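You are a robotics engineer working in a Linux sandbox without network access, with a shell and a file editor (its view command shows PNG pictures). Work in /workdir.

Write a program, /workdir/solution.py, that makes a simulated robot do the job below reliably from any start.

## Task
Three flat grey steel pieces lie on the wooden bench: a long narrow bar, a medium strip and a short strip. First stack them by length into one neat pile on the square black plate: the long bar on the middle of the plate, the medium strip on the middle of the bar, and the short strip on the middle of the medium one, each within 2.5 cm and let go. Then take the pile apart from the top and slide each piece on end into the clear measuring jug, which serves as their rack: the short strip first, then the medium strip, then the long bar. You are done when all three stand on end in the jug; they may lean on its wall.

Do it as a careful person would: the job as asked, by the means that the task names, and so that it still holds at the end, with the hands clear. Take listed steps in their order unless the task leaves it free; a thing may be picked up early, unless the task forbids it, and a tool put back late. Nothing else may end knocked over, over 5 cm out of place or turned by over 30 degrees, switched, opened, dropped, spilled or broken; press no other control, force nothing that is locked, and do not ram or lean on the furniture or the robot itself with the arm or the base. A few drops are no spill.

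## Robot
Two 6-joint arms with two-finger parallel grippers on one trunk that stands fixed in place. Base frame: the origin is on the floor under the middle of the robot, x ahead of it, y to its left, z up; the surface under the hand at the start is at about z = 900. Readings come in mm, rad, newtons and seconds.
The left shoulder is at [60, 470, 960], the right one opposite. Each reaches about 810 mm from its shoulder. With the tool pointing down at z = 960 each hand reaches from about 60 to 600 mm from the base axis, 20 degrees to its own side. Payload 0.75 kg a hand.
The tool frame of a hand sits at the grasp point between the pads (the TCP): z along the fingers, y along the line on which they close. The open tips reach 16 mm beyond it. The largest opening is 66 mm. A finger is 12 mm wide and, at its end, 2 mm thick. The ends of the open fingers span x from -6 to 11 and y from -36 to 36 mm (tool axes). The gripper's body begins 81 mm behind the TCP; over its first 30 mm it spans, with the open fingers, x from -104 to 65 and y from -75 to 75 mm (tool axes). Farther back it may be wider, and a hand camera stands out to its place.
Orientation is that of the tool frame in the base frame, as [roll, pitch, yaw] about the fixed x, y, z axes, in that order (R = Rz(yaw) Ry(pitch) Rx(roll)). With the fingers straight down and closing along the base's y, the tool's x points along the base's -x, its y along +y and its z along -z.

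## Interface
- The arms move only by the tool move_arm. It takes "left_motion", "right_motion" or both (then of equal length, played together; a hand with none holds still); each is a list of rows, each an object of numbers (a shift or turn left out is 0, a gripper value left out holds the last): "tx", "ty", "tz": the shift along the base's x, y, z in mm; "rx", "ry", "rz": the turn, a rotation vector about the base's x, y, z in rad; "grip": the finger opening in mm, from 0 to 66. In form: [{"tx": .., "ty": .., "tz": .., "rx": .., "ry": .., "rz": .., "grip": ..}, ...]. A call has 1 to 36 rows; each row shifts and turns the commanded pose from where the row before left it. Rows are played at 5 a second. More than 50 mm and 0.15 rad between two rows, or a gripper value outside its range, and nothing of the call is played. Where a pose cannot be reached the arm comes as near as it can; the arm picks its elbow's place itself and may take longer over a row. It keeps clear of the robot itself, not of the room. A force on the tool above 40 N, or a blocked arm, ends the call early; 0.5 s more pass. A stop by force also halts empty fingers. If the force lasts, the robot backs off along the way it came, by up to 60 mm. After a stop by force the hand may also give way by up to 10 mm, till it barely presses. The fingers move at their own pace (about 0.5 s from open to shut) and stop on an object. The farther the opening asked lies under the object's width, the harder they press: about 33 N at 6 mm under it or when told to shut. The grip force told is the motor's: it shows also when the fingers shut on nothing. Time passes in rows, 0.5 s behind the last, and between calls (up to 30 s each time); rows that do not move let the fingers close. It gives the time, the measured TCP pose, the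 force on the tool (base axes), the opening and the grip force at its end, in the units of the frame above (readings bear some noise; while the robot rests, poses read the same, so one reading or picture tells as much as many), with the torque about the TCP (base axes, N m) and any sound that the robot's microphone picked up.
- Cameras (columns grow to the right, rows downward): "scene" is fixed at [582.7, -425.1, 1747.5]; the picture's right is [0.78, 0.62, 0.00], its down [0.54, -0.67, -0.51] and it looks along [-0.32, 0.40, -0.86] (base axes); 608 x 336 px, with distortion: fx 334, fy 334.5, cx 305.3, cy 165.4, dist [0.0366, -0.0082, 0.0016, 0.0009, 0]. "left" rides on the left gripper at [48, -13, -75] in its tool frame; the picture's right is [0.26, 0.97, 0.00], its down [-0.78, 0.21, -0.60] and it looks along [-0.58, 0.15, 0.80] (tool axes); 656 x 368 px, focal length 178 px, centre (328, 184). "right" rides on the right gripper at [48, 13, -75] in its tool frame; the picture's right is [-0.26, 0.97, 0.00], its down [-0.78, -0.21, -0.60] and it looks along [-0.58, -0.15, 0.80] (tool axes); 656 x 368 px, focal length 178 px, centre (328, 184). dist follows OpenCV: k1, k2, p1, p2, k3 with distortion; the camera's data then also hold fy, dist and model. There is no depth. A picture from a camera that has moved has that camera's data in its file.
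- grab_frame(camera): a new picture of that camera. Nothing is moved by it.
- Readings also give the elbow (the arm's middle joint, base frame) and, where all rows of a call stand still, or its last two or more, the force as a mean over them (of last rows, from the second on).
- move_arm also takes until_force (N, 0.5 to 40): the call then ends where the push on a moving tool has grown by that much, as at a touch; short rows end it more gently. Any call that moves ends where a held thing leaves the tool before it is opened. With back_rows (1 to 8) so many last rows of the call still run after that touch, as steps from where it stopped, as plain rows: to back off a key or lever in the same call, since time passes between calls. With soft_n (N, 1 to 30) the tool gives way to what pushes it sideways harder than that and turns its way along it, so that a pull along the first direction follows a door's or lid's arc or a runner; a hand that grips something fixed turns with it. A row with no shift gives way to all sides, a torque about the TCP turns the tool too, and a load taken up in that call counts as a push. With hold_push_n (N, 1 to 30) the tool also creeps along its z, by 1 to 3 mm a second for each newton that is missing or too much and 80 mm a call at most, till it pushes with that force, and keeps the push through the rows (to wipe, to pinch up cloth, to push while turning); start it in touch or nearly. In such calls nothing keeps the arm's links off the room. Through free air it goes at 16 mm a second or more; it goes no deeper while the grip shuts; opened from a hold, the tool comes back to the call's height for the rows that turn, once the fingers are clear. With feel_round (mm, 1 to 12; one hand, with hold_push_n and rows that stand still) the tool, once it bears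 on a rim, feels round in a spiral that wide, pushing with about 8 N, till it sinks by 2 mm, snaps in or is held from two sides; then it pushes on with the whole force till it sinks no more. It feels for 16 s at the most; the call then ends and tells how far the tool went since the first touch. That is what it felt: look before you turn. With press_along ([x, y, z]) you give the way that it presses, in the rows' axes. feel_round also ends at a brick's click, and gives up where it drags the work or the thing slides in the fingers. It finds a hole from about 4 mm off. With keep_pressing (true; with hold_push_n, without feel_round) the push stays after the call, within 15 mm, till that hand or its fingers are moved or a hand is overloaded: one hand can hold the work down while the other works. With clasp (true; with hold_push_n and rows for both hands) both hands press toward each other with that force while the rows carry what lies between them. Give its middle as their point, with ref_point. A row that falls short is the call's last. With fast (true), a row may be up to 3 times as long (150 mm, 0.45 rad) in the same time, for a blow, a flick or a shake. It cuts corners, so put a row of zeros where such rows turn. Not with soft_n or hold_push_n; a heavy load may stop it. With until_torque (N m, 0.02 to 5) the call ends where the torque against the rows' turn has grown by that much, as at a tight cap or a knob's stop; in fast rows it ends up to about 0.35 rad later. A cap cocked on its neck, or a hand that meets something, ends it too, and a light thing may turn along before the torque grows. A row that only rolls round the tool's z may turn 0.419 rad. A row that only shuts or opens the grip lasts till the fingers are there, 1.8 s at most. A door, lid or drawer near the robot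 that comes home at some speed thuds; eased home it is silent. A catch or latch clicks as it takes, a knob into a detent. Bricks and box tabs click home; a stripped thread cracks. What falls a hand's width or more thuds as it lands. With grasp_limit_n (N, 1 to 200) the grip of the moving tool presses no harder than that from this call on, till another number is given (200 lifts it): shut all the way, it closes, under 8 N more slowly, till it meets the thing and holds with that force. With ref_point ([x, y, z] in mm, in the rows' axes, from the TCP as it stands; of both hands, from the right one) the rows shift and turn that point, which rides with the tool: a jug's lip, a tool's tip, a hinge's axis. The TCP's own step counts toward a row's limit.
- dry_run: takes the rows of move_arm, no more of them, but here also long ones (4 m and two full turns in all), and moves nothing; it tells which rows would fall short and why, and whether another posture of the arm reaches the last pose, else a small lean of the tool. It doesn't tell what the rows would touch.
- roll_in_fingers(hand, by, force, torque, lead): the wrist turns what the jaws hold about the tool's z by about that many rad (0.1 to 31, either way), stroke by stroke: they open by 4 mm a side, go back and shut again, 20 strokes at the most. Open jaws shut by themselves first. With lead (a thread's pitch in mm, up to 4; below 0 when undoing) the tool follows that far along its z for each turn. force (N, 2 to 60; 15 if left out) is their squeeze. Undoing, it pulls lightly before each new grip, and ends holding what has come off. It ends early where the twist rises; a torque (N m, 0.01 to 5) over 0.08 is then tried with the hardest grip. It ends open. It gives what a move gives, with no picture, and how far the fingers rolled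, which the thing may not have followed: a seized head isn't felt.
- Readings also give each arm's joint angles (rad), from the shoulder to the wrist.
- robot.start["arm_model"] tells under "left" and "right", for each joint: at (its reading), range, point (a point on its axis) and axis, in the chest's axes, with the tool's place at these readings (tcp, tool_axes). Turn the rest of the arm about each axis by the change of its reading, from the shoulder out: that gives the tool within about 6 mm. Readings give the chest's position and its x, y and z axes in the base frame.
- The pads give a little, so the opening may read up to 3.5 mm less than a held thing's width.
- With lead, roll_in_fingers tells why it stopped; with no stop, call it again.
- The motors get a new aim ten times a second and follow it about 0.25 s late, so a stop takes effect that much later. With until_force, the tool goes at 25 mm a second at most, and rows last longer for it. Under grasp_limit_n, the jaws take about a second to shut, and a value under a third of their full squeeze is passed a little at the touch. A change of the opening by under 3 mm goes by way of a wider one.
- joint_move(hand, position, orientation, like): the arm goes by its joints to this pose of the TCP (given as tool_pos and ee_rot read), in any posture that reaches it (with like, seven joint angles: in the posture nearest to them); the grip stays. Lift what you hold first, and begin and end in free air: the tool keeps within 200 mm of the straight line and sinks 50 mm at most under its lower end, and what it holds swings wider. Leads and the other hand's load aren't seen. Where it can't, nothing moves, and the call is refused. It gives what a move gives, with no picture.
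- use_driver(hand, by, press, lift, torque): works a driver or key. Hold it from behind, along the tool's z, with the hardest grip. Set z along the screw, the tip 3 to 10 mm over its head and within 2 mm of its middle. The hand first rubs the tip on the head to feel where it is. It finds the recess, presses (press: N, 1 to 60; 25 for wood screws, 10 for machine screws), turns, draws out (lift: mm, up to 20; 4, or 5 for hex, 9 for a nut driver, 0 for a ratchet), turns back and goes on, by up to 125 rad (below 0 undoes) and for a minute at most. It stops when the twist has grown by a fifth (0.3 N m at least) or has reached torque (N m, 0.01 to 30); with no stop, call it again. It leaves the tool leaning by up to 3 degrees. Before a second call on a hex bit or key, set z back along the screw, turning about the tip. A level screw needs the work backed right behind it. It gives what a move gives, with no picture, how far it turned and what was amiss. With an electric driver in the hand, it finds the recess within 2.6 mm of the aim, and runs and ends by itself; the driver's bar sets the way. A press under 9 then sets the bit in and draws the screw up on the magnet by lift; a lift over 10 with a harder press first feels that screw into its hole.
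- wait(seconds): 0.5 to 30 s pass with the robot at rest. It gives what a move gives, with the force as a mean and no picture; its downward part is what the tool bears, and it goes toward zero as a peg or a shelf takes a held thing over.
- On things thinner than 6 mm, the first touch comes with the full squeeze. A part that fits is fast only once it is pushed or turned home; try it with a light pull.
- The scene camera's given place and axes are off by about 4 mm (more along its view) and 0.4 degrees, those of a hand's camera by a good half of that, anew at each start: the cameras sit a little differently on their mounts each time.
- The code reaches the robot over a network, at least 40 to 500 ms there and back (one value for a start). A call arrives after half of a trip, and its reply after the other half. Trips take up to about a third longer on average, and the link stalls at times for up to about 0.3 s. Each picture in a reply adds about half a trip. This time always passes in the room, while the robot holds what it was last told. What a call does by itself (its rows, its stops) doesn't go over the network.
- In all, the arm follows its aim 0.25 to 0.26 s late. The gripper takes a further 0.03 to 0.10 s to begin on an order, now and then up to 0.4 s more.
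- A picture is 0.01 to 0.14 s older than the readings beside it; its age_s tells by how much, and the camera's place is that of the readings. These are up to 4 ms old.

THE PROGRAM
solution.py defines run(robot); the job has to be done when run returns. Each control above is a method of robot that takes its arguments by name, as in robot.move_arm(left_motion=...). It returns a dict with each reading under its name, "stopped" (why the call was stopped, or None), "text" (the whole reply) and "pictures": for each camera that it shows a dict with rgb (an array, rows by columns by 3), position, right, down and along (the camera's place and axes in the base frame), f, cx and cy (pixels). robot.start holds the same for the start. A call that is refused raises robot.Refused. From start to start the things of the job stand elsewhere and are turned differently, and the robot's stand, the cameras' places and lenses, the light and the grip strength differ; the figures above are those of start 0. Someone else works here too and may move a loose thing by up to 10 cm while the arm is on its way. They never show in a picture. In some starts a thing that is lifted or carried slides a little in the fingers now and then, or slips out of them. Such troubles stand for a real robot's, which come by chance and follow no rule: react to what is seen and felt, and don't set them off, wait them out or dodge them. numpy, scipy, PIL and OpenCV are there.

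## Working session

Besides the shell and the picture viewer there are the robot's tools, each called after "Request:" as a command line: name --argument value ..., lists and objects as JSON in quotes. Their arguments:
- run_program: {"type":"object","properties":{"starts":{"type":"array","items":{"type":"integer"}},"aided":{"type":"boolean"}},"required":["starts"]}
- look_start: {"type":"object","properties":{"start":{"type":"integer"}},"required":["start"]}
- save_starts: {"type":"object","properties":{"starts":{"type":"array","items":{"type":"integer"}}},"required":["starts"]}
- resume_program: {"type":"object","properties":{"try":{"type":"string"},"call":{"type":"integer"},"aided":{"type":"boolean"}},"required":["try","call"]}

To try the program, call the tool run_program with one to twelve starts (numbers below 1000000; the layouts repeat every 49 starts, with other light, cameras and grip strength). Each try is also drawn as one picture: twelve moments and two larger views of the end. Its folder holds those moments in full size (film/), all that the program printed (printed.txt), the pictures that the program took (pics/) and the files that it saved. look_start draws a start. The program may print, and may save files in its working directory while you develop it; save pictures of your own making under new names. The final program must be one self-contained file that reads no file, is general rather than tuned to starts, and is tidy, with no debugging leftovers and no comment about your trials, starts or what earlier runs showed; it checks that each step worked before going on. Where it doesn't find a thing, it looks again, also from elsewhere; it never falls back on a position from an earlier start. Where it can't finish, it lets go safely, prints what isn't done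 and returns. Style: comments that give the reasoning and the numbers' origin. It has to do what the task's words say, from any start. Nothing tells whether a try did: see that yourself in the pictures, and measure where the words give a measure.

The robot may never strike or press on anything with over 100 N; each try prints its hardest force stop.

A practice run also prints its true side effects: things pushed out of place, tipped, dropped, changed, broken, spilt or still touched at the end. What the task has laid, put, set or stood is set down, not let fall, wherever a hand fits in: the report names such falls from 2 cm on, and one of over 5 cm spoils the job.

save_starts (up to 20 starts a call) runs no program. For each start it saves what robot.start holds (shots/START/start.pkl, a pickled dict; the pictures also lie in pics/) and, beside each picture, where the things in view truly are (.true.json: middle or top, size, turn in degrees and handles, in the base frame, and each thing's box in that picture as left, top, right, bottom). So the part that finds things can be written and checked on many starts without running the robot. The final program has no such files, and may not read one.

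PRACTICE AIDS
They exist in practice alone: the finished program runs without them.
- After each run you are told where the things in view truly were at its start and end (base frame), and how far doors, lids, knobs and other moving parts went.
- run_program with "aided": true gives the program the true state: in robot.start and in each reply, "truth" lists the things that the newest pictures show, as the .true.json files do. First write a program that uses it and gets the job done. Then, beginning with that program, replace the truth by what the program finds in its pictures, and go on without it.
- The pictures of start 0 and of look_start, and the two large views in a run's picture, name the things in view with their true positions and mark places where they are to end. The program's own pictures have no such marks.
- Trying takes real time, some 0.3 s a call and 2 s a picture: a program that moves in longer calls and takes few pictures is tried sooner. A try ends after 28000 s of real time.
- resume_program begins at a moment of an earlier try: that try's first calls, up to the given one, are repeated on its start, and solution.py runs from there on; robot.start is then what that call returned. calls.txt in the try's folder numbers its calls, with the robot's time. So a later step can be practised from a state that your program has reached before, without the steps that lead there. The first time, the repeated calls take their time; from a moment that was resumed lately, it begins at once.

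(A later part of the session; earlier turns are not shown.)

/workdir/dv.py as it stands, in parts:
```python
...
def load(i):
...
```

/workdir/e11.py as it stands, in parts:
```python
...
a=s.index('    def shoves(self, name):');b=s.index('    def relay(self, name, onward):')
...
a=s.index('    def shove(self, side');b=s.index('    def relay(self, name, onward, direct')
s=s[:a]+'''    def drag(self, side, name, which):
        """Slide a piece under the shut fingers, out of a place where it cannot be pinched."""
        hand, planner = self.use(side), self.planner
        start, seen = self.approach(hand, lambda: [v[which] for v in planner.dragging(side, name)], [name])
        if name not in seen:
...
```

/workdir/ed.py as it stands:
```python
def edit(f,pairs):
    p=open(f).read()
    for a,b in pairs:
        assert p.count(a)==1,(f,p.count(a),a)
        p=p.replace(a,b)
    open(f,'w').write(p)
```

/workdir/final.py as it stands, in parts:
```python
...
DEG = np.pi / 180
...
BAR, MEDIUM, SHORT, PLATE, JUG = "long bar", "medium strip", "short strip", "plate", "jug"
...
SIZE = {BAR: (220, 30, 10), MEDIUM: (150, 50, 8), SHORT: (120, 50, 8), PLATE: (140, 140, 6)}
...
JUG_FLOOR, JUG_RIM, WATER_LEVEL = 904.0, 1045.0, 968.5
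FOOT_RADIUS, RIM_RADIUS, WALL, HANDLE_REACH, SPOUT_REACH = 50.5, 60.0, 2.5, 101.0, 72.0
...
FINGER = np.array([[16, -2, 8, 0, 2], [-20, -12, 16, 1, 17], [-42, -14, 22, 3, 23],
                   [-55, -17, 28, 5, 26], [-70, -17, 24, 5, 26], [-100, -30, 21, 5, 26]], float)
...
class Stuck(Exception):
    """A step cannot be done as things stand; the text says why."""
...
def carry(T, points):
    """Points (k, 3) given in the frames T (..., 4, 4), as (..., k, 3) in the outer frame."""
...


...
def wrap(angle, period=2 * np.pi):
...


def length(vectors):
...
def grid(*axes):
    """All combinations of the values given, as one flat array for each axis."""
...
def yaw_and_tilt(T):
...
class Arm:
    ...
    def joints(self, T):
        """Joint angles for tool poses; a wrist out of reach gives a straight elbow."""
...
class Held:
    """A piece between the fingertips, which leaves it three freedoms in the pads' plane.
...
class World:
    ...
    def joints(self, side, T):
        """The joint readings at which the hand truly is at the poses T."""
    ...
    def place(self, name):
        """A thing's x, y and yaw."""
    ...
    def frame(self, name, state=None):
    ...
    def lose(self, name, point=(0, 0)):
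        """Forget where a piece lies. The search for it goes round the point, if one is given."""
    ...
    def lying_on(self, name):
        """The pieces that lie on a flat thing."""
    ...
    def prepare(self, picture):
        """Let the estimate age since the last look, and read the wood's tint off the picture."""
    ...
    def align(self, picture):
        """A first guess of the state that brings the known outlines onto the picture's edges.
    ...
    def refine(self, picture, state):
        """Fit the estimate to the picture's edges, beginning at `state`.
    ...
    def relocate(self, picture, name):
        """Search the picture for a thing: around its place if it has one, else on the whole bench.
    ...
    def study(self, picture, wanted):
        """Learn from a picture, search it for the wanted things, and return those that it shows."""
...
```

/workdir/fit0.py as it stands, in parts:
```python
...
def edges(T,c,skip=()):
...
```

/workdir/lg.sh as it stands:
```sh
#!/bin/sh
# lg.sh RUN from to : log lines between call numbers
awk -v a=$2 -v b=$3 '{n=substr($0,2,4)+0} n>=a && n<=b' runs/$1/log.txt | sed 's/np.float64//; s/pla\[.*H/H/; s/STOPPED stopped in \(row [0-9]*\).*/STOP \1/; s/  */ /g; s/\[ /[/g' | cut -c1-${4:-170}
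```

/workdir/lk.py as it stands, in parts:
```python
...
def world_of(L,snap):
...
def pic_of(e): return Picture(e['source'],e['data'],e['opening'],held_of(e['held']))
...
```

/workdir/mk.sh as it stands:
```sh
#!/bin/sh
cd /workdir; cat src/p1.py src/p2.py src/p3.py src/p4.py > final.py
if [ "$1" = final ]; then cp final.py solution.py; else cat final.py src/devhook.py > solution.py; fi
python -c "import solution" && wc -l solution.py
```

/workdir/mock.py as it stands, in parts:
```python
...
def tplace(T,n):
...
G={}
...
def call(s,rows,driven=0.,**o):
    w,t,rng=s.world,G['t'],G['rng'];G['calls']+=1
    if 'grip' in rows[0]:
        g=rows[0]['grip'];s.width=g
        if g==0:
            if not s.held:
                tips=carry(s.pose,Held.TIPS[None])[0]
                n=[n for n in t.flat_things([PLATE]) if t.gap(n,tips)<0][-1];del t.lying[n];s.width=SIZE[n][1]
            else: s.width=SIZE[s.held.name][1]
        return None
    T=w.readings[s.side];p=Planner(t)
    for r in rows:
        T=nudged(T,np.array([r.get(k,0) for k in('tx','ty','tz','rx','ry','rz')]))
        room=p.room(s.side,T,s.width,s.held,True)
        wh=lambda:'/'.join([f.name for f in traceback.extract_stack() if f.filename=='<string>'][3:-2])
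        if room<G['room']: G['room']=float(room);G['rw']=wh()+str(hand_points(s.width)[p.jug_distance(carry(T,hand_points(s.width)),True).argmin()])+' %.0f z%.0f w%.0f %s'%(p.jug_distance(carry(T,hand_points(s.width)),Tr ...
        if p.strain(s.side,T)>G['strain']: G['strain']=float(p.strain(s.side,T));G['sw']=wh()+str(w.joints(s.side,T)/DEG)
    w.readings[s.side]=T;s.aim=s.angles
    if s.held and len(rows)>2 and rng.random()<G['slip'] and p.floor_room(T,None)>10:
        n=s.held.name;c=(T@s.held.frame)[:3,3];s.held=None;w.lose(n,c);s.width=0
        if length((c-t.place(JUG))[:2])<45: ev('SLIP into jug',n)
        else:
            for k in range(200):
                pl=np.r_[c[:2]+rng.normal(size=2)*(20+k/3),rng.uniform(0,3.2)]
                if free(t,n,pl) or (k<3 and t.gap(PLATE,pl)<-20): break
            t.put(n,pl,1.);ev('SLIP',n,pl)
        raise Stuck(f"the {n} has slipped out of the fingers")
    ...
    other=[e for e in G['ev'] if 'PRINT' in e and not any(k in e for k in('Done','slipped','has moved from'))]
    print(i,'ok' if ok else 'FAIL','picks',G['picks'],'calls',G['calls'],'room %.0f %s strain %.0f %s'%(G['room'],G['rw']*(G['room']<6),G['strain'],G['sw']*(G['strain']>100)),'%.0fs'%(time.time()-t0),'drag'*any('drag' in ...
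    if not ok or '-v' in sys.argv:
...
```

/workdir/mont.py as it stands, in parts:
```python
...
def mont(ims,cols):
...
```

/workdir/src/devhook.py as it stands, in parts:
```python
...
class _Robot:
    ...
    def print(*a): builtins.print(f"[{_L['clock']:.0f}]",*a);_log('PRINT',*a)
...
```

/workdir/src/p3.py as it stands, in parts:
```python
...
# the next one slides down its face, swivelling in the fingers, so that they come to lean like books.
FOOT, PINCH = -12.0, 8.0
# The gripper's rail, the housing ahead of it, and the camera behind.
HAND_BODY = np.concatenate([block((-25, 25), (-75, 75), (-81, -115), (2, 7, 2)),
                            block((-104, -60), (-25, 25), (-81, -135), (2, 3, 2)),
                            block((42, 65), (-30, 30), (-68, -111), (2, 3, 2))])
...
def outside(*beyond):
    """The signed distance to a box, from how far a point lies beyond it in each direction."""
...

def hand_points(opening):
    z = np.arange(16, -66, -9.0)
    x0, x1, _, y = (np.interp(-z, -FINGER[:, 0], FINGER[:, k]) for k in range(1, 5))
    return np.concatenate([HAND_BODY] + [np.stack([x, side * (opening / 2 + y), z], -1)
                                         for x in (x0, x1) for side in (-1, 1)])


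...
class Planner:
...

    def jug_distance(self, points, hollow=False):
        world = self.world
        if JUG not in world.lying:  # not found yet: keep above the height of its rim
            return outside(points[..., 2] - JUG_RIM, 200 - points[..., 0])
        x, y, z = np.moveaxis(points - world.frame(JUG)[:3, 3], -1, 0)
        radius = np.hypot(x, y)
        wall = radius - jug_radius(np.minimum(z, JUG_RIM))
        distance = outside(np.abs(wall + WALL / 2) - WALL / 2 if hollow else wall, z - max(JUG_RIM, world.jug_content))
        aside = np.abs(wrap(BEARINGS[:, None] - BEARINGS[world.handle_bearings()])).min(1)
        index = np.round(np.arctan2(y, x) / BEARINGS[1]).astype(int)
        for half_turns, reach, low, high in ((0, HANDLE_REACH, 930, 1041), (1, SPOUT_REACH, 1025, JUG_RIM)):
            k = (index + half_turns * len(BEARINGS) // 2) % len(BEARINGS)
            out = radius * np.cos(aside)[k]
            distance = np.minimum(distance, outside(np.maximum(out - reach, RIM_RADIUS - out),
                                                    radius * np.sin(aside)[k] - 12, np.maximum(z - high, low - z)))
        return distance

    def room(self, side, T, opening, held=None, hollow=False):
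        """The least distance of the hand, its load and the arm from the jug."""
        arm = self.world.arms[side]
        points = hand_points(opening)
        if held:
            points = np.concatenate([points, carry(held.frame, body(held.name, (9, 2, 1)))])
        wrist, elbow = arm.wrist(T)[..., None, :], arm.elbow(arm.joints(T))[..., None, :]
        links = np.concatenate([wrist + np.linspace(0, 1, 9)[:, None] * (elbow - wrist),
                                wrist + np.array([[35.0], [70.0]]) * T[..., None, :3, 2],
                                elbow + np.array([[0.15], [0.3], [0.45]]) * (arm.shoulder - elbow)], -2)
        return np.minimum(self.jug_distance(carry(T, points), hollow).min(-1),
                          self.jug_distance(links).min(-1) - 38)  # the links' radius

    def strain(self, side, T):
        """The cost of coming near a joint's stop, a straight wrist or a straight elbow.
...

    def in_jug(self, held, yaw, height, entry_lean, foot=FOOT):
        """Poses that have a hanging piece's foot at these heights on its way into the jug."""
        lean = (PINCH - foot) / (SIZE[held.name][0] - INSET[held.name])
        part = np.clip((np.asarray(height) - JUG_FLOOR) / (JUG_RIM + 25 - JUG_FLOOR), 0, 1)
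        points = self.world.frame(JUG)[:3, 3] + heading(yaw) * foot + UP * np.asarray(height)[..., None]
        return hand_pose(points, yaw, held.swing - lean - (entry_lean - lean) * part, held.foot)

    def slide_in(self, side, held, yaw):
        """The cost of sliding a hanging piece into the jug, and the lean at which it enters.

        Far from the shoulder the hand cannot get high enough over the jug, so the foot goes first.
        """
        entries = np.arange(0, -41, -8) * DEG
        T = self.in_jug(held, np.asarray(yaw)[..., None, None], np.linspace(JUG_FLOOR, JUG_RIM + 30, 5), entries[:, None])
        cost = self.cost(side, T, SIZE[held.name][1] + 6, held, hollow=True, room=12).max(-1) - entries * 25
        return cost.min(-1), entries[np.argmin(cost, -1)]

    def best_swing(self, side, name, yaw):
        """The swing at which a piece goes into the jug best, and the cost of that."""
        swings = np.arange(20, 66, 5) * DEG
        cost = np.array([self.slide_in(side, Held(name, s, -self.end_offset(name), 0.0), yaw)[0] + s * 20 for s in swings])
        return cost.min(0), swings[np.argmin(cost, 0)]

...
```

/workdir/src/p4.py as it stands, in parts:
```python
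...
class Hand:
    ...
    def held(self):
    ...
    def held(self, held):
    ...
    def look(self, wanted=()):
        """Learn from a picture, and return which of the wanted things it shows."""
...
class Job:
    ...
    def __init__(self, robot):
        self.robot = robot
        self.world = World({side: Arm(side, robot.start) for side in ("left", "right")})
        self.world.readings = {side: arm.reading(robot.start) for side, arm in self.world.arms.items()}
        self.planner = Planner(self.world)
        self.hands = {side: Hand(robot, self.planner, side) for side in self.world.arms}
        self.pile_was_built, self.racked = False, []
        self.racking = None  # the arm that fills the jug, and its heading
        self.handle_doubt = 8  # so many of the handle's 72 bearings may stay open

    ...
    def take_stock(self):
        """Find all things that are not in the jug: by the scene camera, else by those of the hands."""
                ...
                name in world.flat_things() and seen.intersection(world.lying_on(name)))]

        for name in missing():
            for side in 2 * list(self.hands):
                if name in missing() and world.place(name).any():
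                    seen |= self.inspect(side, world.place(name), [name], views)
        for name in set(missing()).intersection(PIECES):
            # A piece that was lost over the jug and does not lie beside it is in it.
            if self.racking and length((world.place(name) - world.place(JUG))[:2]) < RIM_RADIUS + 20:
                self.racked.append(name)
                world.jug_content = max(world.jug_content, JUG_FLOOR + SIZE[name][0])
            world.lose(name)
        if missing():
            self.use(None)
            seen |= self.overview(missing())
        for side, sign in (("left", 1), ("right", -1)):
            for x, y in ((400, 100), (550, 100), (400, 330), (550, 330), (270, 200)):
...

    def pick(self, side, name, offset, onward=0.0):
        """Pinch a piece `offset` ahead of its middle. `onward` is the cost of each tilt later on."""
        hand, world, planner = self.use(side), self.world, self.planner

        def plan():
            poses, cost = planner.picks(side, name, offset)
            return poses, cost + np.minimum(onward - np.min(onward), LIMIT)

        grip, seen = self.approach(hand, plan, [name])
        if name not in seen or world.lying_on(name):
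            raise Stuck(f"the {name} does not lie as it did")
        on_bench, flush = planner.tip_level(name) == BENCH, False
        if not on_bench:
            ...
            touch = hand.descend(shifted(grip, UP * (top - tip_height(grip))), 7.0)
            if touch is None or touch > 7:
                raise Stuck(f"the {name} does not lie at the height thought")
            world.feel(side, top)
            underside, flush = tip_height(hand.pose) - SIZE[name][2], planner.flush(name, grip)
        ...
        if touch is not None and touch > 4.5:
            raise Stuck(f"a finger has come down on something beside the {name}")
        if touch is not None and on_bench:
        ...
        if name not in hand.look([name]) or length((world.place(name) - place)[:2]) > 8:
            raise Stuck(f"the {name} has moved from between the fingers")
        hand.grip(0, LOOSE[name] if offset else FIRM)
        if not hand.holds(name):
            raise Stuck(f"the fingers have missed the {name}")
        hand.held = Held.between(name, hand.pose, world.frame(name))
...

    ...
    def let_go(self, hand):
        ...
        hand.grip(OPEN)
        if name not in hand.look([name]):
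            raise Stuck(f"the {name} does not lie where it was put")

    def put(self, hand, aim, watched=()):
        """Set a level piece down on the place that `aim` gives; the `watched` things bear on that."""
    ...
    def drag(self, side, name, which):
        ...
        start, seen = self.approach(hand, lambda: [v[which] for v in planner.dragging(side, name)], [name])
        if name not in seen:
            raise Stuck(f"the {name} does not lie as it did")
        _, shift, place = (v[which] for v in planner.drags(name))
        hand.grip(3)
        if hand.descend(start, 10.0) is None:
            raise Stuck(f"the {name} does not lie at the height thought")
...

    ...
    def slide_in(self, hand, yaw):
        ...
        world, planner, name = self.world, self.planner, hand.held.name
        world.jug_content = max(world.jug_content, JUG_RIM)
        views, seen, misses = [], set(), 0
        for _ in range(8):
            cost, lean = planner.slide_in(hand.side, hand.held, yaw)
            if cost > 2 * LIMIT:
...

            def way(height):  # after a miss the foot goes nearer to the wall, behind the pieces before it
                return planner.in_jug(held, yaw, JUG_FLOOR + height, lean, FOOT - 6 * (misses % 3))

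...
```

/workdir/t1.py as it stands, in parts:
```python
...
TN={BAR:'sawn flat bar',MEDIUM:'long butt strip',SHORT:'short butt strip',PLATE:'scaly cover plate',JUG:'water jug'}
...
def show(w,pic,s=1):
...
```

Request:
run_program --starts '[0,41]' --aided true

```text
start 0: the program ran to its end; ended at 83 s after 43 calls; force stops 0; side effects: none; picture: runs/019_start0/film.png
truly, at the start (base frame, mm): sawn flat bar middle [341.0, -247.0, 905.0], turned 180.0 degrees; scaly cover plate middle [390.0, -137.0, 903.0], turned 180.0 degrees; long butt strip middle [469.0, -309.0, 904.0], turned 180.0 degrees; short butt strip middle [384.0, 268.0, 904.0], turned 180.0 degrees; water jug middle [349.0, 60.0, 972.0], turned -136.0 degrees; sanding block middle [700.0, -467.0, 915.0], turned 180.0 degrees
truly, at the end (base frame, mm): sawn flat bar middle [341.0, -247.0, 905.0], turned 180.0 degrees; scaly cover plate middle [390.0, -137.0, 903.0], turned 180.0 degrees; long butt strip middle [469.0, -309.0, 904.0], turned 180.0 degrees; short butt strip middle [351.0, 208.0, 904.0], turned 174.0 degrees; water jug middle [349.0, 60.0, 972.0], turned -136.0 degrees; steel offcut middle [737.0, 233.0, 918.0], turned -110.0 degrees; steel offcut middle [735.0, 187.0, 918.0], turned 30.0 degrees; scrap dish middle [760.0, 210.0, 921.0], turned 180.0 degrees; safety goggles middle [760.0, 450.0, 937.0], turned -90.0 degrees; steel offcut middle [784.0, 233.0, 918.0], turned 180.0 degrees; steel offcut middle [787.0, 186.0, 918.0], turned -40.0 degrees
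truly, parts that move: vice jaw slides from 0 (shut) to 80 (open) mm: -0 at the start, -0 to -0 on the way, -0 at the end; vice screw bar turns from 0 (shut) to 200 (open) degrees: -0 at the start, -0 to -0 on the way, -0 at the end; right fitting bench drawer slides from 0 (shut) to 415 (open) mm: 0 at the start, 0 to 0 on the way, 0 at the end
[73] [ 4.  8. 12.  4.  8. 12.  4.  8. 12.  4.  8. 12.  4.  8. 12.  4. 11. 16.  4. 20. inf  4.  8. 16.  4.  8. 12.  4.  8. 12.  4.  8. 12.  4.  8. 12.]
[81] Traceback (most recent call last):
  File "solution.py", line 2132, in run
    try: _run(_Robot(robot))
         ~~~~^^^^^^^^^^^^^^^
  File "solution.py", line 2145, in _run
    drag('left',SHORT,best('left',SHORT,[7,19]))
    ~~~~^^^^^^^^^^^^^^^^^^^^^^^^^^^^^^^^^^^^^^^^
  File "solution.py", line 2142, in drag
    a=_tplace(n);job.drag(side,n,k);print('drag',n,k,'wanted',p.drags(n)[1][k],'got',(_tplace(n)-a)*[1,1,1/DEG],'est err',w.place(n)-_tplace(n),'plate',_tplace(PLATE),'bar',_tplace(BAR))
                 ~~~~~~~~^^^^^^^^^^
  File "solution.py", line 2114, in g
    r=f(s,*a,**k)
  File "solution.py", line 1835, in drag
    start, seen = self.approach(hand, lambda: [v[which] for v in planner.dragging(side, name)], [name])
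                  ~~~~~~~~~~~~~^^^^^^^^^^^^^^^^^^^^^^^^^^^^^^^^^^^^^^^^^^^^^^^^^^^^^^^^^^^^^^^^^^^^^^^^
  File "solution.py", line 1687, in approach
    raise Stuck(f"the {hand.side} hand cannot get to its place")
<run_path>.Stuck: the left hand cannot get to its place

END ('lon', 0, 900.0, 317) ('med', 0, 900.0, 394) ('sho', 0, 900.0, 138)
calls 43 looks 10 cpu 13

start 41: the program ran to its end; ended at 209 s after 168 calls; force stops 0; side effects: none; picture: runs/019_start41/film.png
truly, at the start (base frame, mm): sawn flat bar middle [567.0, -322.0, 905.0], turned -180.0 degrees; scaly cover plate middle [555.0, -199.0, 903.0], turned -153.0 degrees; long butt strip middle [388.0, -398.0, 904.0], turned -180.0 degrees; short butt strip middle [515.0, 238.0, 904.0], turned -180.0 degrees; water jug middle [579.0, 52.0, 972.0], turned -33.0 degrees; right fitting bench drawer middle [498.0, -179.0, 778.0], slid to 0.0 (shut 0.0, open 415.0)
truly, at the end (base frame, mm): sawn flat bar middle [555.0, -200.0, 911.0], turned -150.0 degrees; scaly cover plate middle [555.0, -199.0, 903.0], turned -153.0 degrees; long butt strip middle [545.0, -171.0, 916.0], turned -150.0 degrees; short butt strip middle [516.0, 302.0, 904.0], turned 178.0 degrees; water jug middle [579.0, 52.0, 972.0], turned -33.0 degrees; tin of primer middle [800.0, -10.0, 958.0], turned -180.0 degrees; lid middle [800.0, -10.0, 1019.0], turned -180.0 degrees; sanding block middle [750.0, -516.0, 915.0], turned -180.0 degrees; steel offcut middle [785.0, 187.0, 918.0], turned 30.0 degrees
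truly, parts that move: right fitting bench drawer slides from 0 (shut) to 415 (open) mm: 0 at the start, 0 to 0 on the way, 0 at the end; left fitting bench drawer slides from 0 (shut) to 415 (open) mm: 0 at the start, 0 to 0 on the way, 0 at the end; vice jaw slides from 0 (shut) to 80 (open) mm: -0 at the start, -0 to -0 on the way, -0 at the end
[74] [ 4. 12. 17.  4.  8. 14.  4.  8. inf  4.  8. 12.  4.  8. 12.  4.  8. 16.  8. 23. inf  4. 20. 72.  4.  8. 16.  4.  8. 12.  8. 12. 24.  4.  8. 12.]
[101] drag short strip 7 wanted [ 2.9 79.9  0. ] got [  1.  64. 358.] est err [ 2.5 -1.1 -3.1] plate [ 555.  -199.    -2.7] bar [ 567.  -322.    -3.1]
[174] [ 67.  64.  73.  67.  12.  47.  71.   9.  inf  64.   8.  12.  64.  53.  42.  64.   8.  12.  71.  10.  16.  67.  12.  24.  64.  56.  50.  64.  53.  42.  76.  93. 222.  67.  56.  46.]
[201] drag medium strip 7 wanted [-35.7  71.6   0. ] got [-13.  27.   0.] est err [-2.9  8.9  3.1] plate [ 555.  -199.    -2.7] bar [ 555.  -200.    -2.6]
[201] [ inf  inf  inf   8.  83. 274.   8. 152. 156.   5.   9.  13. 114.  96.  81.  inf  inf  inf  inf  inf  inf  inf  inf  inf  inf  inf  inf 113.  96.  81.  inf  inf  inf 117.  99.  84.]
[208] Traceback (most recent call last):
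  File "solution.py", line 2132, in run
    try: _run(_Robot(robot))
         ~~~~^^^^^^^^^^^^^^^
  File "solution.py", line 2148, in _run
    drag('right',MEDIUM,best('right',MEDIUM,[1,4,7,10,13,16,19,22]))
    ~~~~^^^^^^^^^^^^^^^^^^^^^^^^^^^^^^^^^^^^^^^^^^^^^^^^^^^^^^^^^^^^
  File "solution.py", line 2142, in drag
    a=_tplace(n);job.drag(side,n,k);print('drag',n,k,'wanted',p.drags(n)[1][k],'got',(_tplace(n)-a)*[1,1,1/DEG],'est err',w.place(n)-_tplace(n),'plate',_tplace(PLATE),'bar',_tplace(BAR))
                 ~~~~~~~~^^^^^^^^^^
  File "solution.py", line 2114, in g
    r=f(s,*a,**k)
  File "solution.py", line 1837, in drag
    raise Stuck(f"the {name} does not lie as it did")
<run_path>.Stuck: the medium strip does not lie as it did

END ('lon', 0, 906.0, 260) ('med', 14, 906.0, 231) ('sho', 0, 900.0, 247)
calls 168 looks 26 cpu 24
```

```bash
cd /workdir; export OMP_NUM_THREADS=1; tail -22 runs/019_start41/log.txt | head -14 | cut -c1-250; python lk.py runs/019_start41 22 23 24 25
```

```text
[163   201] PRINT drag medium strip 7 wanted [-35.7  71.6   0. ] got [-13.  27.   0.] est err [-2.9  8.9  3.1] plate [ 555.  -199.    -2.7] bar [ 555.  -200.    -2.6]
[163   201] PRINT [ inf  inf  inf   8.  83. 274.   8. 152. 156.   5.   9.  13. 114.  96.  81.  inf  inf  inf  inf  inf  inf  inf  inf  inf  inf  inf  inf 113.  96.  81.  inf  inf  inf 117.  99.  84.]
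[163   201] drag  right medium strip 10
[166   208]   travel right [ 534. -168.  973.] yt[33. 15.] off [-1.2  0.  -0.6] room 69 el 50
[167   208]   look#24 right cam [-0.4 -0.2  0.3] conf f,pla med=0.39/18 seen  pla[-1.1 -7.8 -0.2] jug[-0.3 -4.   0. ] sho[-0.5 -1.3 -0.1] lon[ 1.  -7.2 -0.3] med[-2.8  9.  -3.5] H5 1.2s
[168   208]   look#25 scene cam [0.1 0.  0. ] conf jug,lon,sho med=0.44/5 seen  pla[-1.1 -7.7 -0.2] jug[-0.3 -4.   0. ] sho[-0.5 -1.3 -0.1] lon[ 0.9 -7.2 -0.3] med[-2.9  9.1 -3.5] H5 0.7s
[168   208] PRINT Traceback (most recent call last):
  File "solution.py", line 2132, in run
    try: _run(_Robot(robot))
         ~~~~^^^^^^^^^^^^^^^
  File "solution.py", line 2148, in _run
    drag('right',MEDIUM,best('right',MEDIUM,[1,4,7,10,13,16,19,22]))
    ~~~~^^^^^^^^^^^^^^^^^^^^^^^^^^^^^^^^^^^^^^^^^^^^^^^^^^^^^^^^^^^^
  File "solution.py", line 2142, in drag
```

View /workdir/dev/a.png

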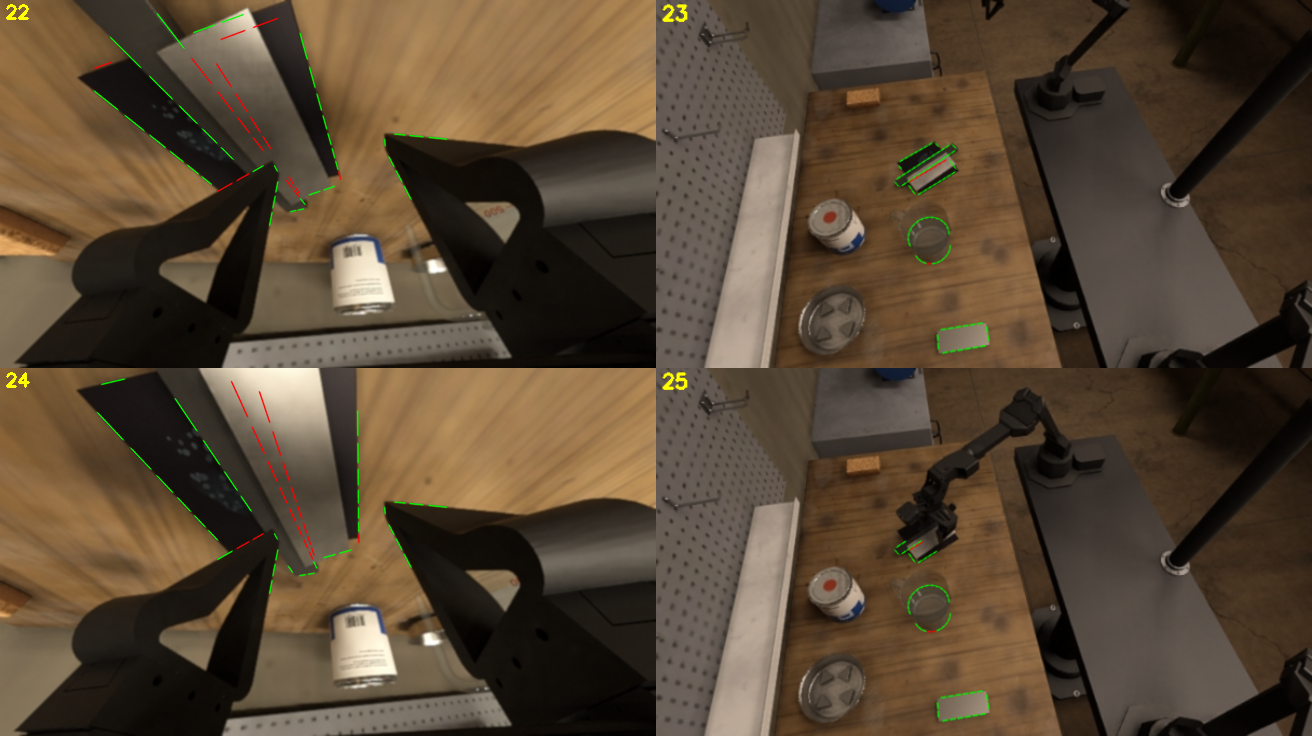

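```bash
cd /workdir; export OMP_NUM_THREADS=1; cat > t17.py <<'EOF'
import sys
sys.argv.append('-x');exec(open('lk.py').read().split("if __name__=='__main__':\n    a=")[0])
L=pickle.load(open('runs/'+sys.argv[1]+'/log.pkl','rb'));n={'m':MEDIUM,'s':SHORT,'b':BAR}[sys.argv[2]];ims=[]
for i in map(int,sys.argv[3:-1]):
    e=L['looks'][i];pic=pic_of(e);w=world_of(L,e['before']);w.lose(n,w.place(n));w.prepare(pic);w.refine(pic,w.align(pic))
    s,pl=w.relocate(pic,n);t=tplace(e['T'],n)+(w.place(PLATE)-tplace(e['T'],PLATE))*[1,1,0];d=np.array(pl)-t
    seen=w.study(pic,[n]);print(i,pic.source,'%.2f'%s,d[:2],'%.0f'%(wrap(d[2],np.pi)/DEG),seen,(w.place(n)-t)[:2],w.lying.get(n),e['T'][TN[n]]['foot_top_z'])
    ims.append(cv2.resize(show(w,pic),(656,368)))
cv2.imwrite('dev/a.png',mont(ims,3 if len(ims)>4 else 2))
EOF
python t17.py 019_start41 m 22 23 24 25; ./lg.sh 018_start17 289 318 200 | grep look
```

```text
22 right 0.53 [-2.9  1.1] 1 set() [-26.3  41.9] None [906.0, 926.0]
23 scene 0.86 [-5.5  2.2] 0 {'medium strip'} [-1.3  0.1] [911.   -0.   -0.2] [906.0, 926.0]
24 right 0.51 [6.1 1.6] 1 set() [-1.8 16.7] None [906.0, 926.0]
25 scene 0.49 [-1.5 12. ] -10 set() [-1.7 16.7] None [906.0, 926.0]
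[294 434] look#27 right cam [2.1 0.1 -1. ] conf f sho=0.42/35 seen H3 0.6s
[300 444] look#28 scene cam [-0.6 -0.1 -0.4] conf jug,lon,sho med=0.70/109 seen jug,lon,pla,sho H3 0.9s
[304 454] look#29 left cam [-0.9 1.9 -0.9] conf f,lon med=0.56/34 seen H3 1.7s
[311 470] look#30 right cam [-0.5 -1.5 1.2] conf f,jug,pla med=0.40/56 seen H3 1.6s
[318 487] look#31 left cam [-2. -0.8 0.1] conf f,lon,med,pla med=0.70/112 seen med H3 0.7s
```

```bash
cd /workdir; cat > e12.py <<'EOF'
from ed import edit
edit('src/p3.py',[
('''FOOT, PINCH = -12.0, 8.0
''','''# A hand that has to tilt far needs the pinch farther on, or its fingers would meet the near rim.
FOOT, PINCHES = -12.0, (8.0, 18.0, 28.0)
'''),
('''def hand_points(opening):
    z = np.arange(16, -66, -9.0)
    x0, x1, _, y = (np.interp(-z, -FINGER[:, 0], FINGER[:, k]) for k in range(1, 5))
    return np.concatenate([HAND_BODY] + [np.stack([x, side * (opening / 2 + y), z], -1)
                                         for x in (x0, x1) for side in (-1, 1)])
''','''def finger_points(opening):
    """Points along the fingers' outer edges."""
    z = np.arange(16, -66, -9.0)
    x0, x1, _, y = (np.interp(-z, -FINGER[:, 0], FINGER[:, k]) for k in range(1, 5))
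    return np.concatenate([np.stack([x, side * (opening / 2 + y), z], -1) for x in (x0, x1) for side in (-1, 1)])
'''),
('''    def jug_distance(self, points, hollow=False):
        world = self.world
''','''    def jug_distance(self, points, hollow=False):
        """How far points are from the jug; with `hollow`, points that belong inside it or over it."""
        world = self.world
'''),
('''        distance = outside(np.abs(wall + WALL / 2) - WALL / 2 if hollow else wall, z - max(JUG_RIM, world.jug_content))
''','''        if hollow:  # fingers that come to rest on the rim just end the way down a little early
            distance = outside(-wall - WALL, z - JUG_RIM)
            return np.maximum(distance, distance / 2)
        distance = outside(wall, z - max(JUG_RIM, world.jug_content))
'''),
('points = hand_points(opening)','points = finger_points(opening)'),
('''        return np.minimum(self.jug_distance(carry(T, points), hollow).min(-1),
                          self.jug_distance(links).min(-1) - 38)  # the links' radius
''','''        return np.minimum.reduce([self.jug_distance(carry(T, points), hollow).min(-1),
                                  self.jug_distance(carry(T, HAND_BODY)).min(-1),
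                                  self.jug_distance(links).min(-1) - 38])  # the links' radius
'''),
('''    def in_jug(self, held, yaw, height, entry_lean, foot=FOOT):
''','''    def in_jug(self, held, yaw, height, entry_lean, pinched, foot=FOOT):
'''),
('lean = (PINCH - foot)','lean = (pinched - foot)'),
('''        """The cost of sliding a hanging piece into the jug, and the lean at which it enters.
''','''        """The cost of sliding a hanging piece into the jug, the lean at which it enters, and where its pinch goes.
'''),
('''        entries = np.arange(0, -41, -8) * DEG
        T = self.in_jug(held, np.asarray(yaw)[..., None, None], np.linspace(JUG_FLOOR, JUG_RIM + 30, 5), entries[:, None])
        cost = self.cost(side, T, SIZE[held.name][1] + 6, held, hollow=True, room=12).max(-1) - entries * 25
        return cost.min(-1), entries[np.argmin(cost, -1)]
''','''        entries, pinches = grid(np.arange(0, -41, -10) * DEG, PINCHES)
        T = self.in_jug(held, np.asarray(yaw)[..., None, None], np.linspace(JUG_FLOOR, JUG_RIM + 30, 5),
                        entries[:, None], pinches[:, None])
        cost = self.cost(side, T, SIZE[held.name][1] + 6, held, hollow=True, room=12).max(-1)
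        cost += (pinches - PINCHES[0]) / 4 - entries * 25
        return cost.min(-1), entries[np.argmin(cost, -1)], pinches[np.argmin(cost, -1)]
'''),
('swings = np.arange(20, 66, 5) * DEG\n        cost = np.array([self.slide_in','swings = np.arange(20, 70, 7) * DEG\n        cost = np.array([self.slide_in'),
])
edit('src/p4.py',[
('cost, lean = planner.slide_in(','cost, lean, pinched = planner.slide_in('),
('JUG_FLOOR + height, lean, FOOT','JUG_FLOOR + height, lean, pinched, FOOT'),
('''        self.handle_doubt = 8 ''','''        self.at_jug = None  # the piece that was last taken there
        self.handle_doubt = 8 '''),
('if self.racking and length((world.place(name)','if name == self.at_jug and length((world.place(name)'),
('''        world.jug_content = max(world.jug_content, JUG_RIM)
        views, seen, misses = [], set(), 0
''','''        world.jug_content = max(world.jug_content, JUG_RIM)
        views, seen, misses, self.at_jug = [], set(), 0, name
'''),
('''    def pick(self, side, name, offset, onward=0.0):
''','''    def missed(self, name, how):
        """The error to raise when a piece is not as thought. It is then looked for afresh."""
        self.world.lose(name, self.world.place(name))
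        self.at_jug = None
        return Stuck(f"the {name} {how}")

    def pick(self, side, name, offset, onward=0.0):
'''),
('''        if name not in seen or world.lying_on(name):
            raise Stuck(f"the {name} does not lie as it did")
''','''        if name not in seen:
            raise self.missed(name, "does not lie as it did")
        if world.lying_on(name):
            raise Stuck(f"something has come to lie on the {name}")
'''),
('''            if touch is None or touch > 7:
                raise Stuck(f"the {name} does not lie at the height thought")
''','''            if touch is None or touch > 7:
                raise self.missed(name, "does not lie at the height thought")
'''),
('''raise Stuck(f"a finger has come down on something beside the {name}")''','''raise self.missed(name, "leaves a finger no room to come down")'''),
('''raise Stuck(f"the {name} has moved from between the fingers")''','''raise self.missed(name, "has moved from between the fingers")'''),
('''raise Stuck(f"the fingers have missed the {name}")''','''raise self.missed(name, "was missed by the fingers")'''),
('''raise Stuck(f"the {name} does not lie where it was put")''','''raise self.missed(name, "does not lie where it was put")'''),
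('''        if name not in seen:
            raise Stuck(f"the {name} does not lie as it did")
''','''        if name not in seen:
            raise self.missed(name, "does not lie as it did")
'''),
('''            raise Stuck(f"the {name} does not lie at the height thought")
''','''            raise self.missed(name, "does not lie at the height thought")
'''),
('''        if name not in hand.look([name]):
            self.take_stock()
''','''        if name not in hand.look([name]):
            self.world.lose(name, place)
            self.take_stock()
'''),
])
edit('mock.py',[
("room=p.room(s.side,T,s.width,s.held,True)","ins=length((carry(T,Held.TIPS[None])[0]-t.frame(JUG)[:3,3])[:2])<50;room=p.room(s.side,T,s.width,s.held,ins)"),
("+str(hand_points(s.width)[p.jug_distance(carry(T,hand_points(s.width)),True).argmin()])+' %.0f z%.0f w%.0f %s'%(p.jug_distance(carry(T,hand_points(s.width)),True).min(),T[2,3],s.width,np.array(yaw_and_tilt(T))/DEG)","+' z%.0f w%.0f t%.0f'%(T[2,3],s.width,yaw_and_tilt(T)[1]/DEG)"),
("G['sw']=wh()+str(w.joints(s.side,T)/DEG)","G['sw']=wh()"),
("        if p.strain(s.side,T)>G['strain']:","        if G['calls']>12 and p.strain(s.side,T)>G['strain']:"),
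("'room %.0f %s strain %.0f %s'%(G['room'],G['rw']*(G['room']<6),G['strain'],G['sw']*(G['strain']>100))","'room %.0f %s strain %.0f %s'%(G['room'],G['rw']*(G['room']<3),G['strain'],G['sw']*(G['strain']>100))"),
("    print(i,'ok'","    if not ok or other or G['room']<3 or G['strain']>100 or G['picks']>10 or '-v' in sys.argv: print(i,'ok'"),
])
EOF
python e12.py; ./mk.sh;  export OMP_NUM_THREADS=1; (python mock.py 0 48 0 -n -2 > o1.txt 2>&1; echo done >> o1.txt ) & (python mock.py 1 48 0 -n -2 > o2.txt 2>&1; echo done >> o2.txt) & sleep 570; cat o1.txt o2.txt
```

```text
2156 solution.py
0 ok picks 7 calls 195 room -1 slide_in/follow z1021 w56 t30 strain 47  40s 
2 ok picks 6 calls 169 room -0 slide_in/follow z1021 w56 t30 strain 8  11s 
12 ok picks 7 calls 199 room -0  z1015 w50 t30 strain 53  15s 
14 ok picks 7 calls 193 room -1 slide_in/follow z1021 w56 t30 strain 6  14s 
18 ok picks 6 calls 173 room -2  z1015 w50 t34 strain 23  5s 
26 ok picks 6 calls 169 room -1 slide_in/follow z1021 w56 t30 strain 2  6s 
32 ok picks 10 calls 266 room -1 slide_in/follow z1021 w56 t30 strain 33  32s 
36 ok picks 7 calls 192 room -3  z1015 w50 t37 strain 48  14s 
38 ok picks 7 calls 204 room -0 slide_in/follow z1021 w56 t30 strain 28  18s drag
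done
17 ok picks 10 calls 264 room -1 slide_in/follow z1021 w56 t30 strain 21  36s 
21 ok picks 6 calls 169 room -0 slide_in/follow z1021 w56 t30 strain 9  5s 
37 ok picks 6 calls 172 room -0  z1015 w50 t30 strain 32  14s 
41 ok picks 10 calls 257 room -3  z1015 w50 t37 strain 30  30s 
done
```

```bash
cd /workdir; export OMP_NUM_THREADS=1; (python mock.py 0 48 2 -2 > o1.txt 2>&1; echo done >> o1.txt ) > /dev/null 2>&1 & (python mock.py 1 48 2 -2 > o2.txt 2>&1; echo done >> o2.txt) > /dev/null 2>&1 & echo started
```

```text
started
```

Request:
run_program --starts '[17,41,36,38]' --aided true

```text
start 17: the program ran to its end; ended at 911 s after 662 calls; force stops 21, the hardest at 40 N; side effects: none; picture: runs/020_start17/film.png
truly, at the start (base frame, mm): sawn flat bar middle [637.0, -246.0, 905.0], turned -180.0 degrees; scaly cover plate middle [612.0, -94.0, 903.0], turned -158.0 degrees; long butt strip middle [562.0, -341.0, 904.0], turned -180.0 degrees; short butt strip middle [607.0, 320.0, 904.0], turned -180.0 degrees; water jug middle [596.0, 189.0, 972.0], turned 170.0 degrees
truly, at the end (base frame, mm): sawn flat bar middle [624.0, 179.0, 1000.0], turned 151.0 degrees; scaly cover plate middle [612.0, -95.0, 903.0], turned -158.0 degrees; long butt strip middle [619.0, 187.0, 970.0], turned 151.0 degrees
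truly, parts that move: vice jaw slides from 0 (shut) to 80 (open) mm: -0 at the start, -0 to -0 on the way, -0 at the end; vice screw bar turns from 0 (shut) to 200 (open) degrees: -0 at the start, -0 to -0 on the way, -0 at the end; left fitting bench drawer slides from 0 (shut) to 415 (open) mm: 0 at the start, 0 to 0 on the way, 0 at the end; right fitting bench drawer slides from 0 (shut) to 415 (open) mm: 0 at the start, 0 to 0 on the way, 0 at the end
[463] Trying again: the right arm is blocked.
[688] Trying again: the right arm is blocked.
[908] Done: the pile was built, and all three pieces stand in the jug.
END ('lon', 122, 904.0, 17) ('med', 122, 904.0, 9) ('sho', 129, 904.0, 13)
calls 662 looks 64 cpu 68

start 41: the program ran to its end; ended at 623 s after 552 calls; force stops 0; side effects: none; picture: runs/020_start41/film.png
truly, at the start (base frame, mm): sawn flat bar middle [567.0, -322.0, 905.0], turned -180.0 degrees; scaly cover plate middle [555.0, -199.0, 903.0], turned -153.0 degrees; long butt strip middle [388.0, -398.0, 904.0], turned -180.0 degrees; short butt strip middle [515.0, 238.0, 904.0], turned -180.0 degrees; water jug middle [579.0, 52.0, 972.0], turned -33.0 degrees; right fitting bench drawer middle [498.0, -179.0, 778.0], slid to 0.0 (shut 0.0, open 415.0)
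truly, at the end (base frame, mm): sawn flat bar middle [583.0, 50.0, 1007.0], turned 146.0 degrees; scaly cover plate middle [555.0, -199.0, 903.0], turned -153.0 degrees; long butt strip middle [569.0, 55.0, 969.0], turned 142.0 degrees; short butt strip middle [573.0, 53.0, 955.0], turned -39.0 degrees; jug top [565.0, 58.0, 904.0], turned -33.0 degrees
truly, parts that move: right fitting bench drawer slides from 0 (shut) to 415 (open) mm: 0 at the start, 0 to 0 on the way, 0 at the end; left fitting bench drawer slides from 0 (shut) to 415 (open) mm: 0 at the start, 0 to 0 on the way, 0 at the end; vice jaw slides from 0 (shut) to 80 (open) mm: -0 at the start, -0 to -0 on the way, -0 at the end; vice screw bar turns from 0 (shut) to 200 (open) degrees: -0 at the start, -0 to -0 on the way, -0 at the end
[622] Done: the pile was built, and all three pieces stand in the jug.
END ('lon', 123, 912.0, 19) ('med', 123, 904.0, 5) ('sho', 126, 904.0, 9)
calls 552 looks 64 cpu 61

start 36: the program ran to its end; ended at 611 s after 401 calls; force stops 0; side effects: none; picture: runs/020_start36/film.png
truly, at the start (base frame, mm): sawn flat bar middle [544.0, -322.0, 905.0], turned -180.0 degrees; scaly cover plate middle [403.0, -167.0, 903.0], turned 111.0 degrees; long butt strip middle [512.0, -389.0, 904.0], turned -180.0 degrees; short butt strip middle [381.0, 199.0, 904.0], turned -180.0 degrees; jug top [453.0, 16.0, 904.0], turned 19.0 degrees; water jug middle [467.0, 21.0, 972.0], turned 19.0 degrees; right fitting bench drawer middle [498.0, -179.0, 778.0], slid to 0.0 (shut 0.0, open 415.0)
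truly, at the end (base frame, mm): sawn flat bar middle [469.0, 35.0, 1008.0], turned 50.0 degrees; scaly cover plate middle [403.0, -167.0, 903.0], turned 111.0 degrees; long butt strip middle [459.0, 24.0, 969.0], turned 51.0 degrees; short butt strip middle [461.0, 26.0, 955.0], turned 52.0 degrees; jug top [456.0, 20.0, 904.0], turned 19.0 degrees; vice jaw middle [305.0, 770.0, 970.0], slid to -0.0 (shut 0.0, open 80.0); vice screw bar middle [230.0, 770.0, 946.0], turned to -0.0 degrees (shut 0.0, open 200.0)
truly, parts that move: right fitting bench drawer slides from 0 (shut) to 415 (open) mm: 0 at the start, 0 to 0 on the way, 0 at the end; vice jaw slides from 0 (shut) to 80 (open) mm: -0 at the start, -0 to -0 on the way, -0 at the end; vice screw bar turns from 0 (shut) to 200 (open) degrees: -0 at the start, -0 to -0 on the way, -0 at the end; left fitting bench drawer slides from 0 (shut) to 415 (open) mm: 0 at the start, 0 to 0 on the way, 0 at the end
[601] Done: the pile was built, and all three pieces stand in the jug.
END ('lon', 124, 914.0, 19) ('med', 124, 904.0, 4) ('sho', 127, 904.0, 7)
calls 401 looks 45 cpu 34

start 38: the program ran to its end; ended at 690 s after 358 calls; force stops 0; side effects: none; picture: runs/020_start38/film.png
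truly, at the start (base frame, mm): sawn flat bar middle [437.0, -369.0, 905.0], turned -180.0 degrees; scaly cover plate middle [450.0, -218.0, 903.0], turned -151.0 degrees; long butt strip middle [370.0, -435.0, 904.0], turned -180.0 degrees; short butt strip middle [406.0, 189.0, 904.0], turned -180.0 degrees; water jug middle [378.0, 33.0, 972.0], turned 35.0 degrees; right fitting bench drawer middle [498.0, -179.0, 778.0], slid to 0.0 (shut 0.0, open 415.0)
truly, at the end (base frame, mm): sawn flat bar middle [437.0, -369.0, 905.0], turned -180.0 degrees; scaly cover plate middle [450.0, -218.0, 903.0], turned -151.0 degrees; long butt strip middle [370.0, -435.0, 904.0], turned -180.0 degrees; short butt strip middle [406.0, 189.0, 904.0], turned -180.0 degrees; vice jaw middle [305.0, 770.0, 970.0], slid to -0.0 (shut 0.0, open 80.0)
truly, parts that move: right fitting bench drawer slides from 0 (shut) to 415 (open) mm: 0 at the start, 0 to 0 on the way, 0 at the end; vice jaw slides from 0 (shut) to 80 (open) mm: -0 at the start, -0 to -0 on the way, -0 at the end; left fitting bench drawer slides from 0 (shut) to 415 (open) mm: 0 at the start, 0 to 0 on the way, 0 at the end; vice screw bar turns from 0 (shut) to 200 (open) degrees: -0 at the start, -0 to -0 on the way, -0 at the end
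[125] Trying again: not found: medium strip, long bar.
[218] Trying again: not found: medium strip.
[310] Trying again: not found: medium strip.
[402] Trying again: not found: medium strip.
[494] Trying again: not found: medium strip.
[586] Trying again: not found: medium strip.
[680] Given up: not found: medium strip. Not done: building the pile, standing the short strip in the jug, standing the medium strip in the jug, standing the long bar in the jug.
END ('lon', 0, 900.0, 400) ('med', 0, 900.0, 459) ('sho', 0, 900.0, 169)
calls 358 looks 84 cpu 226
```

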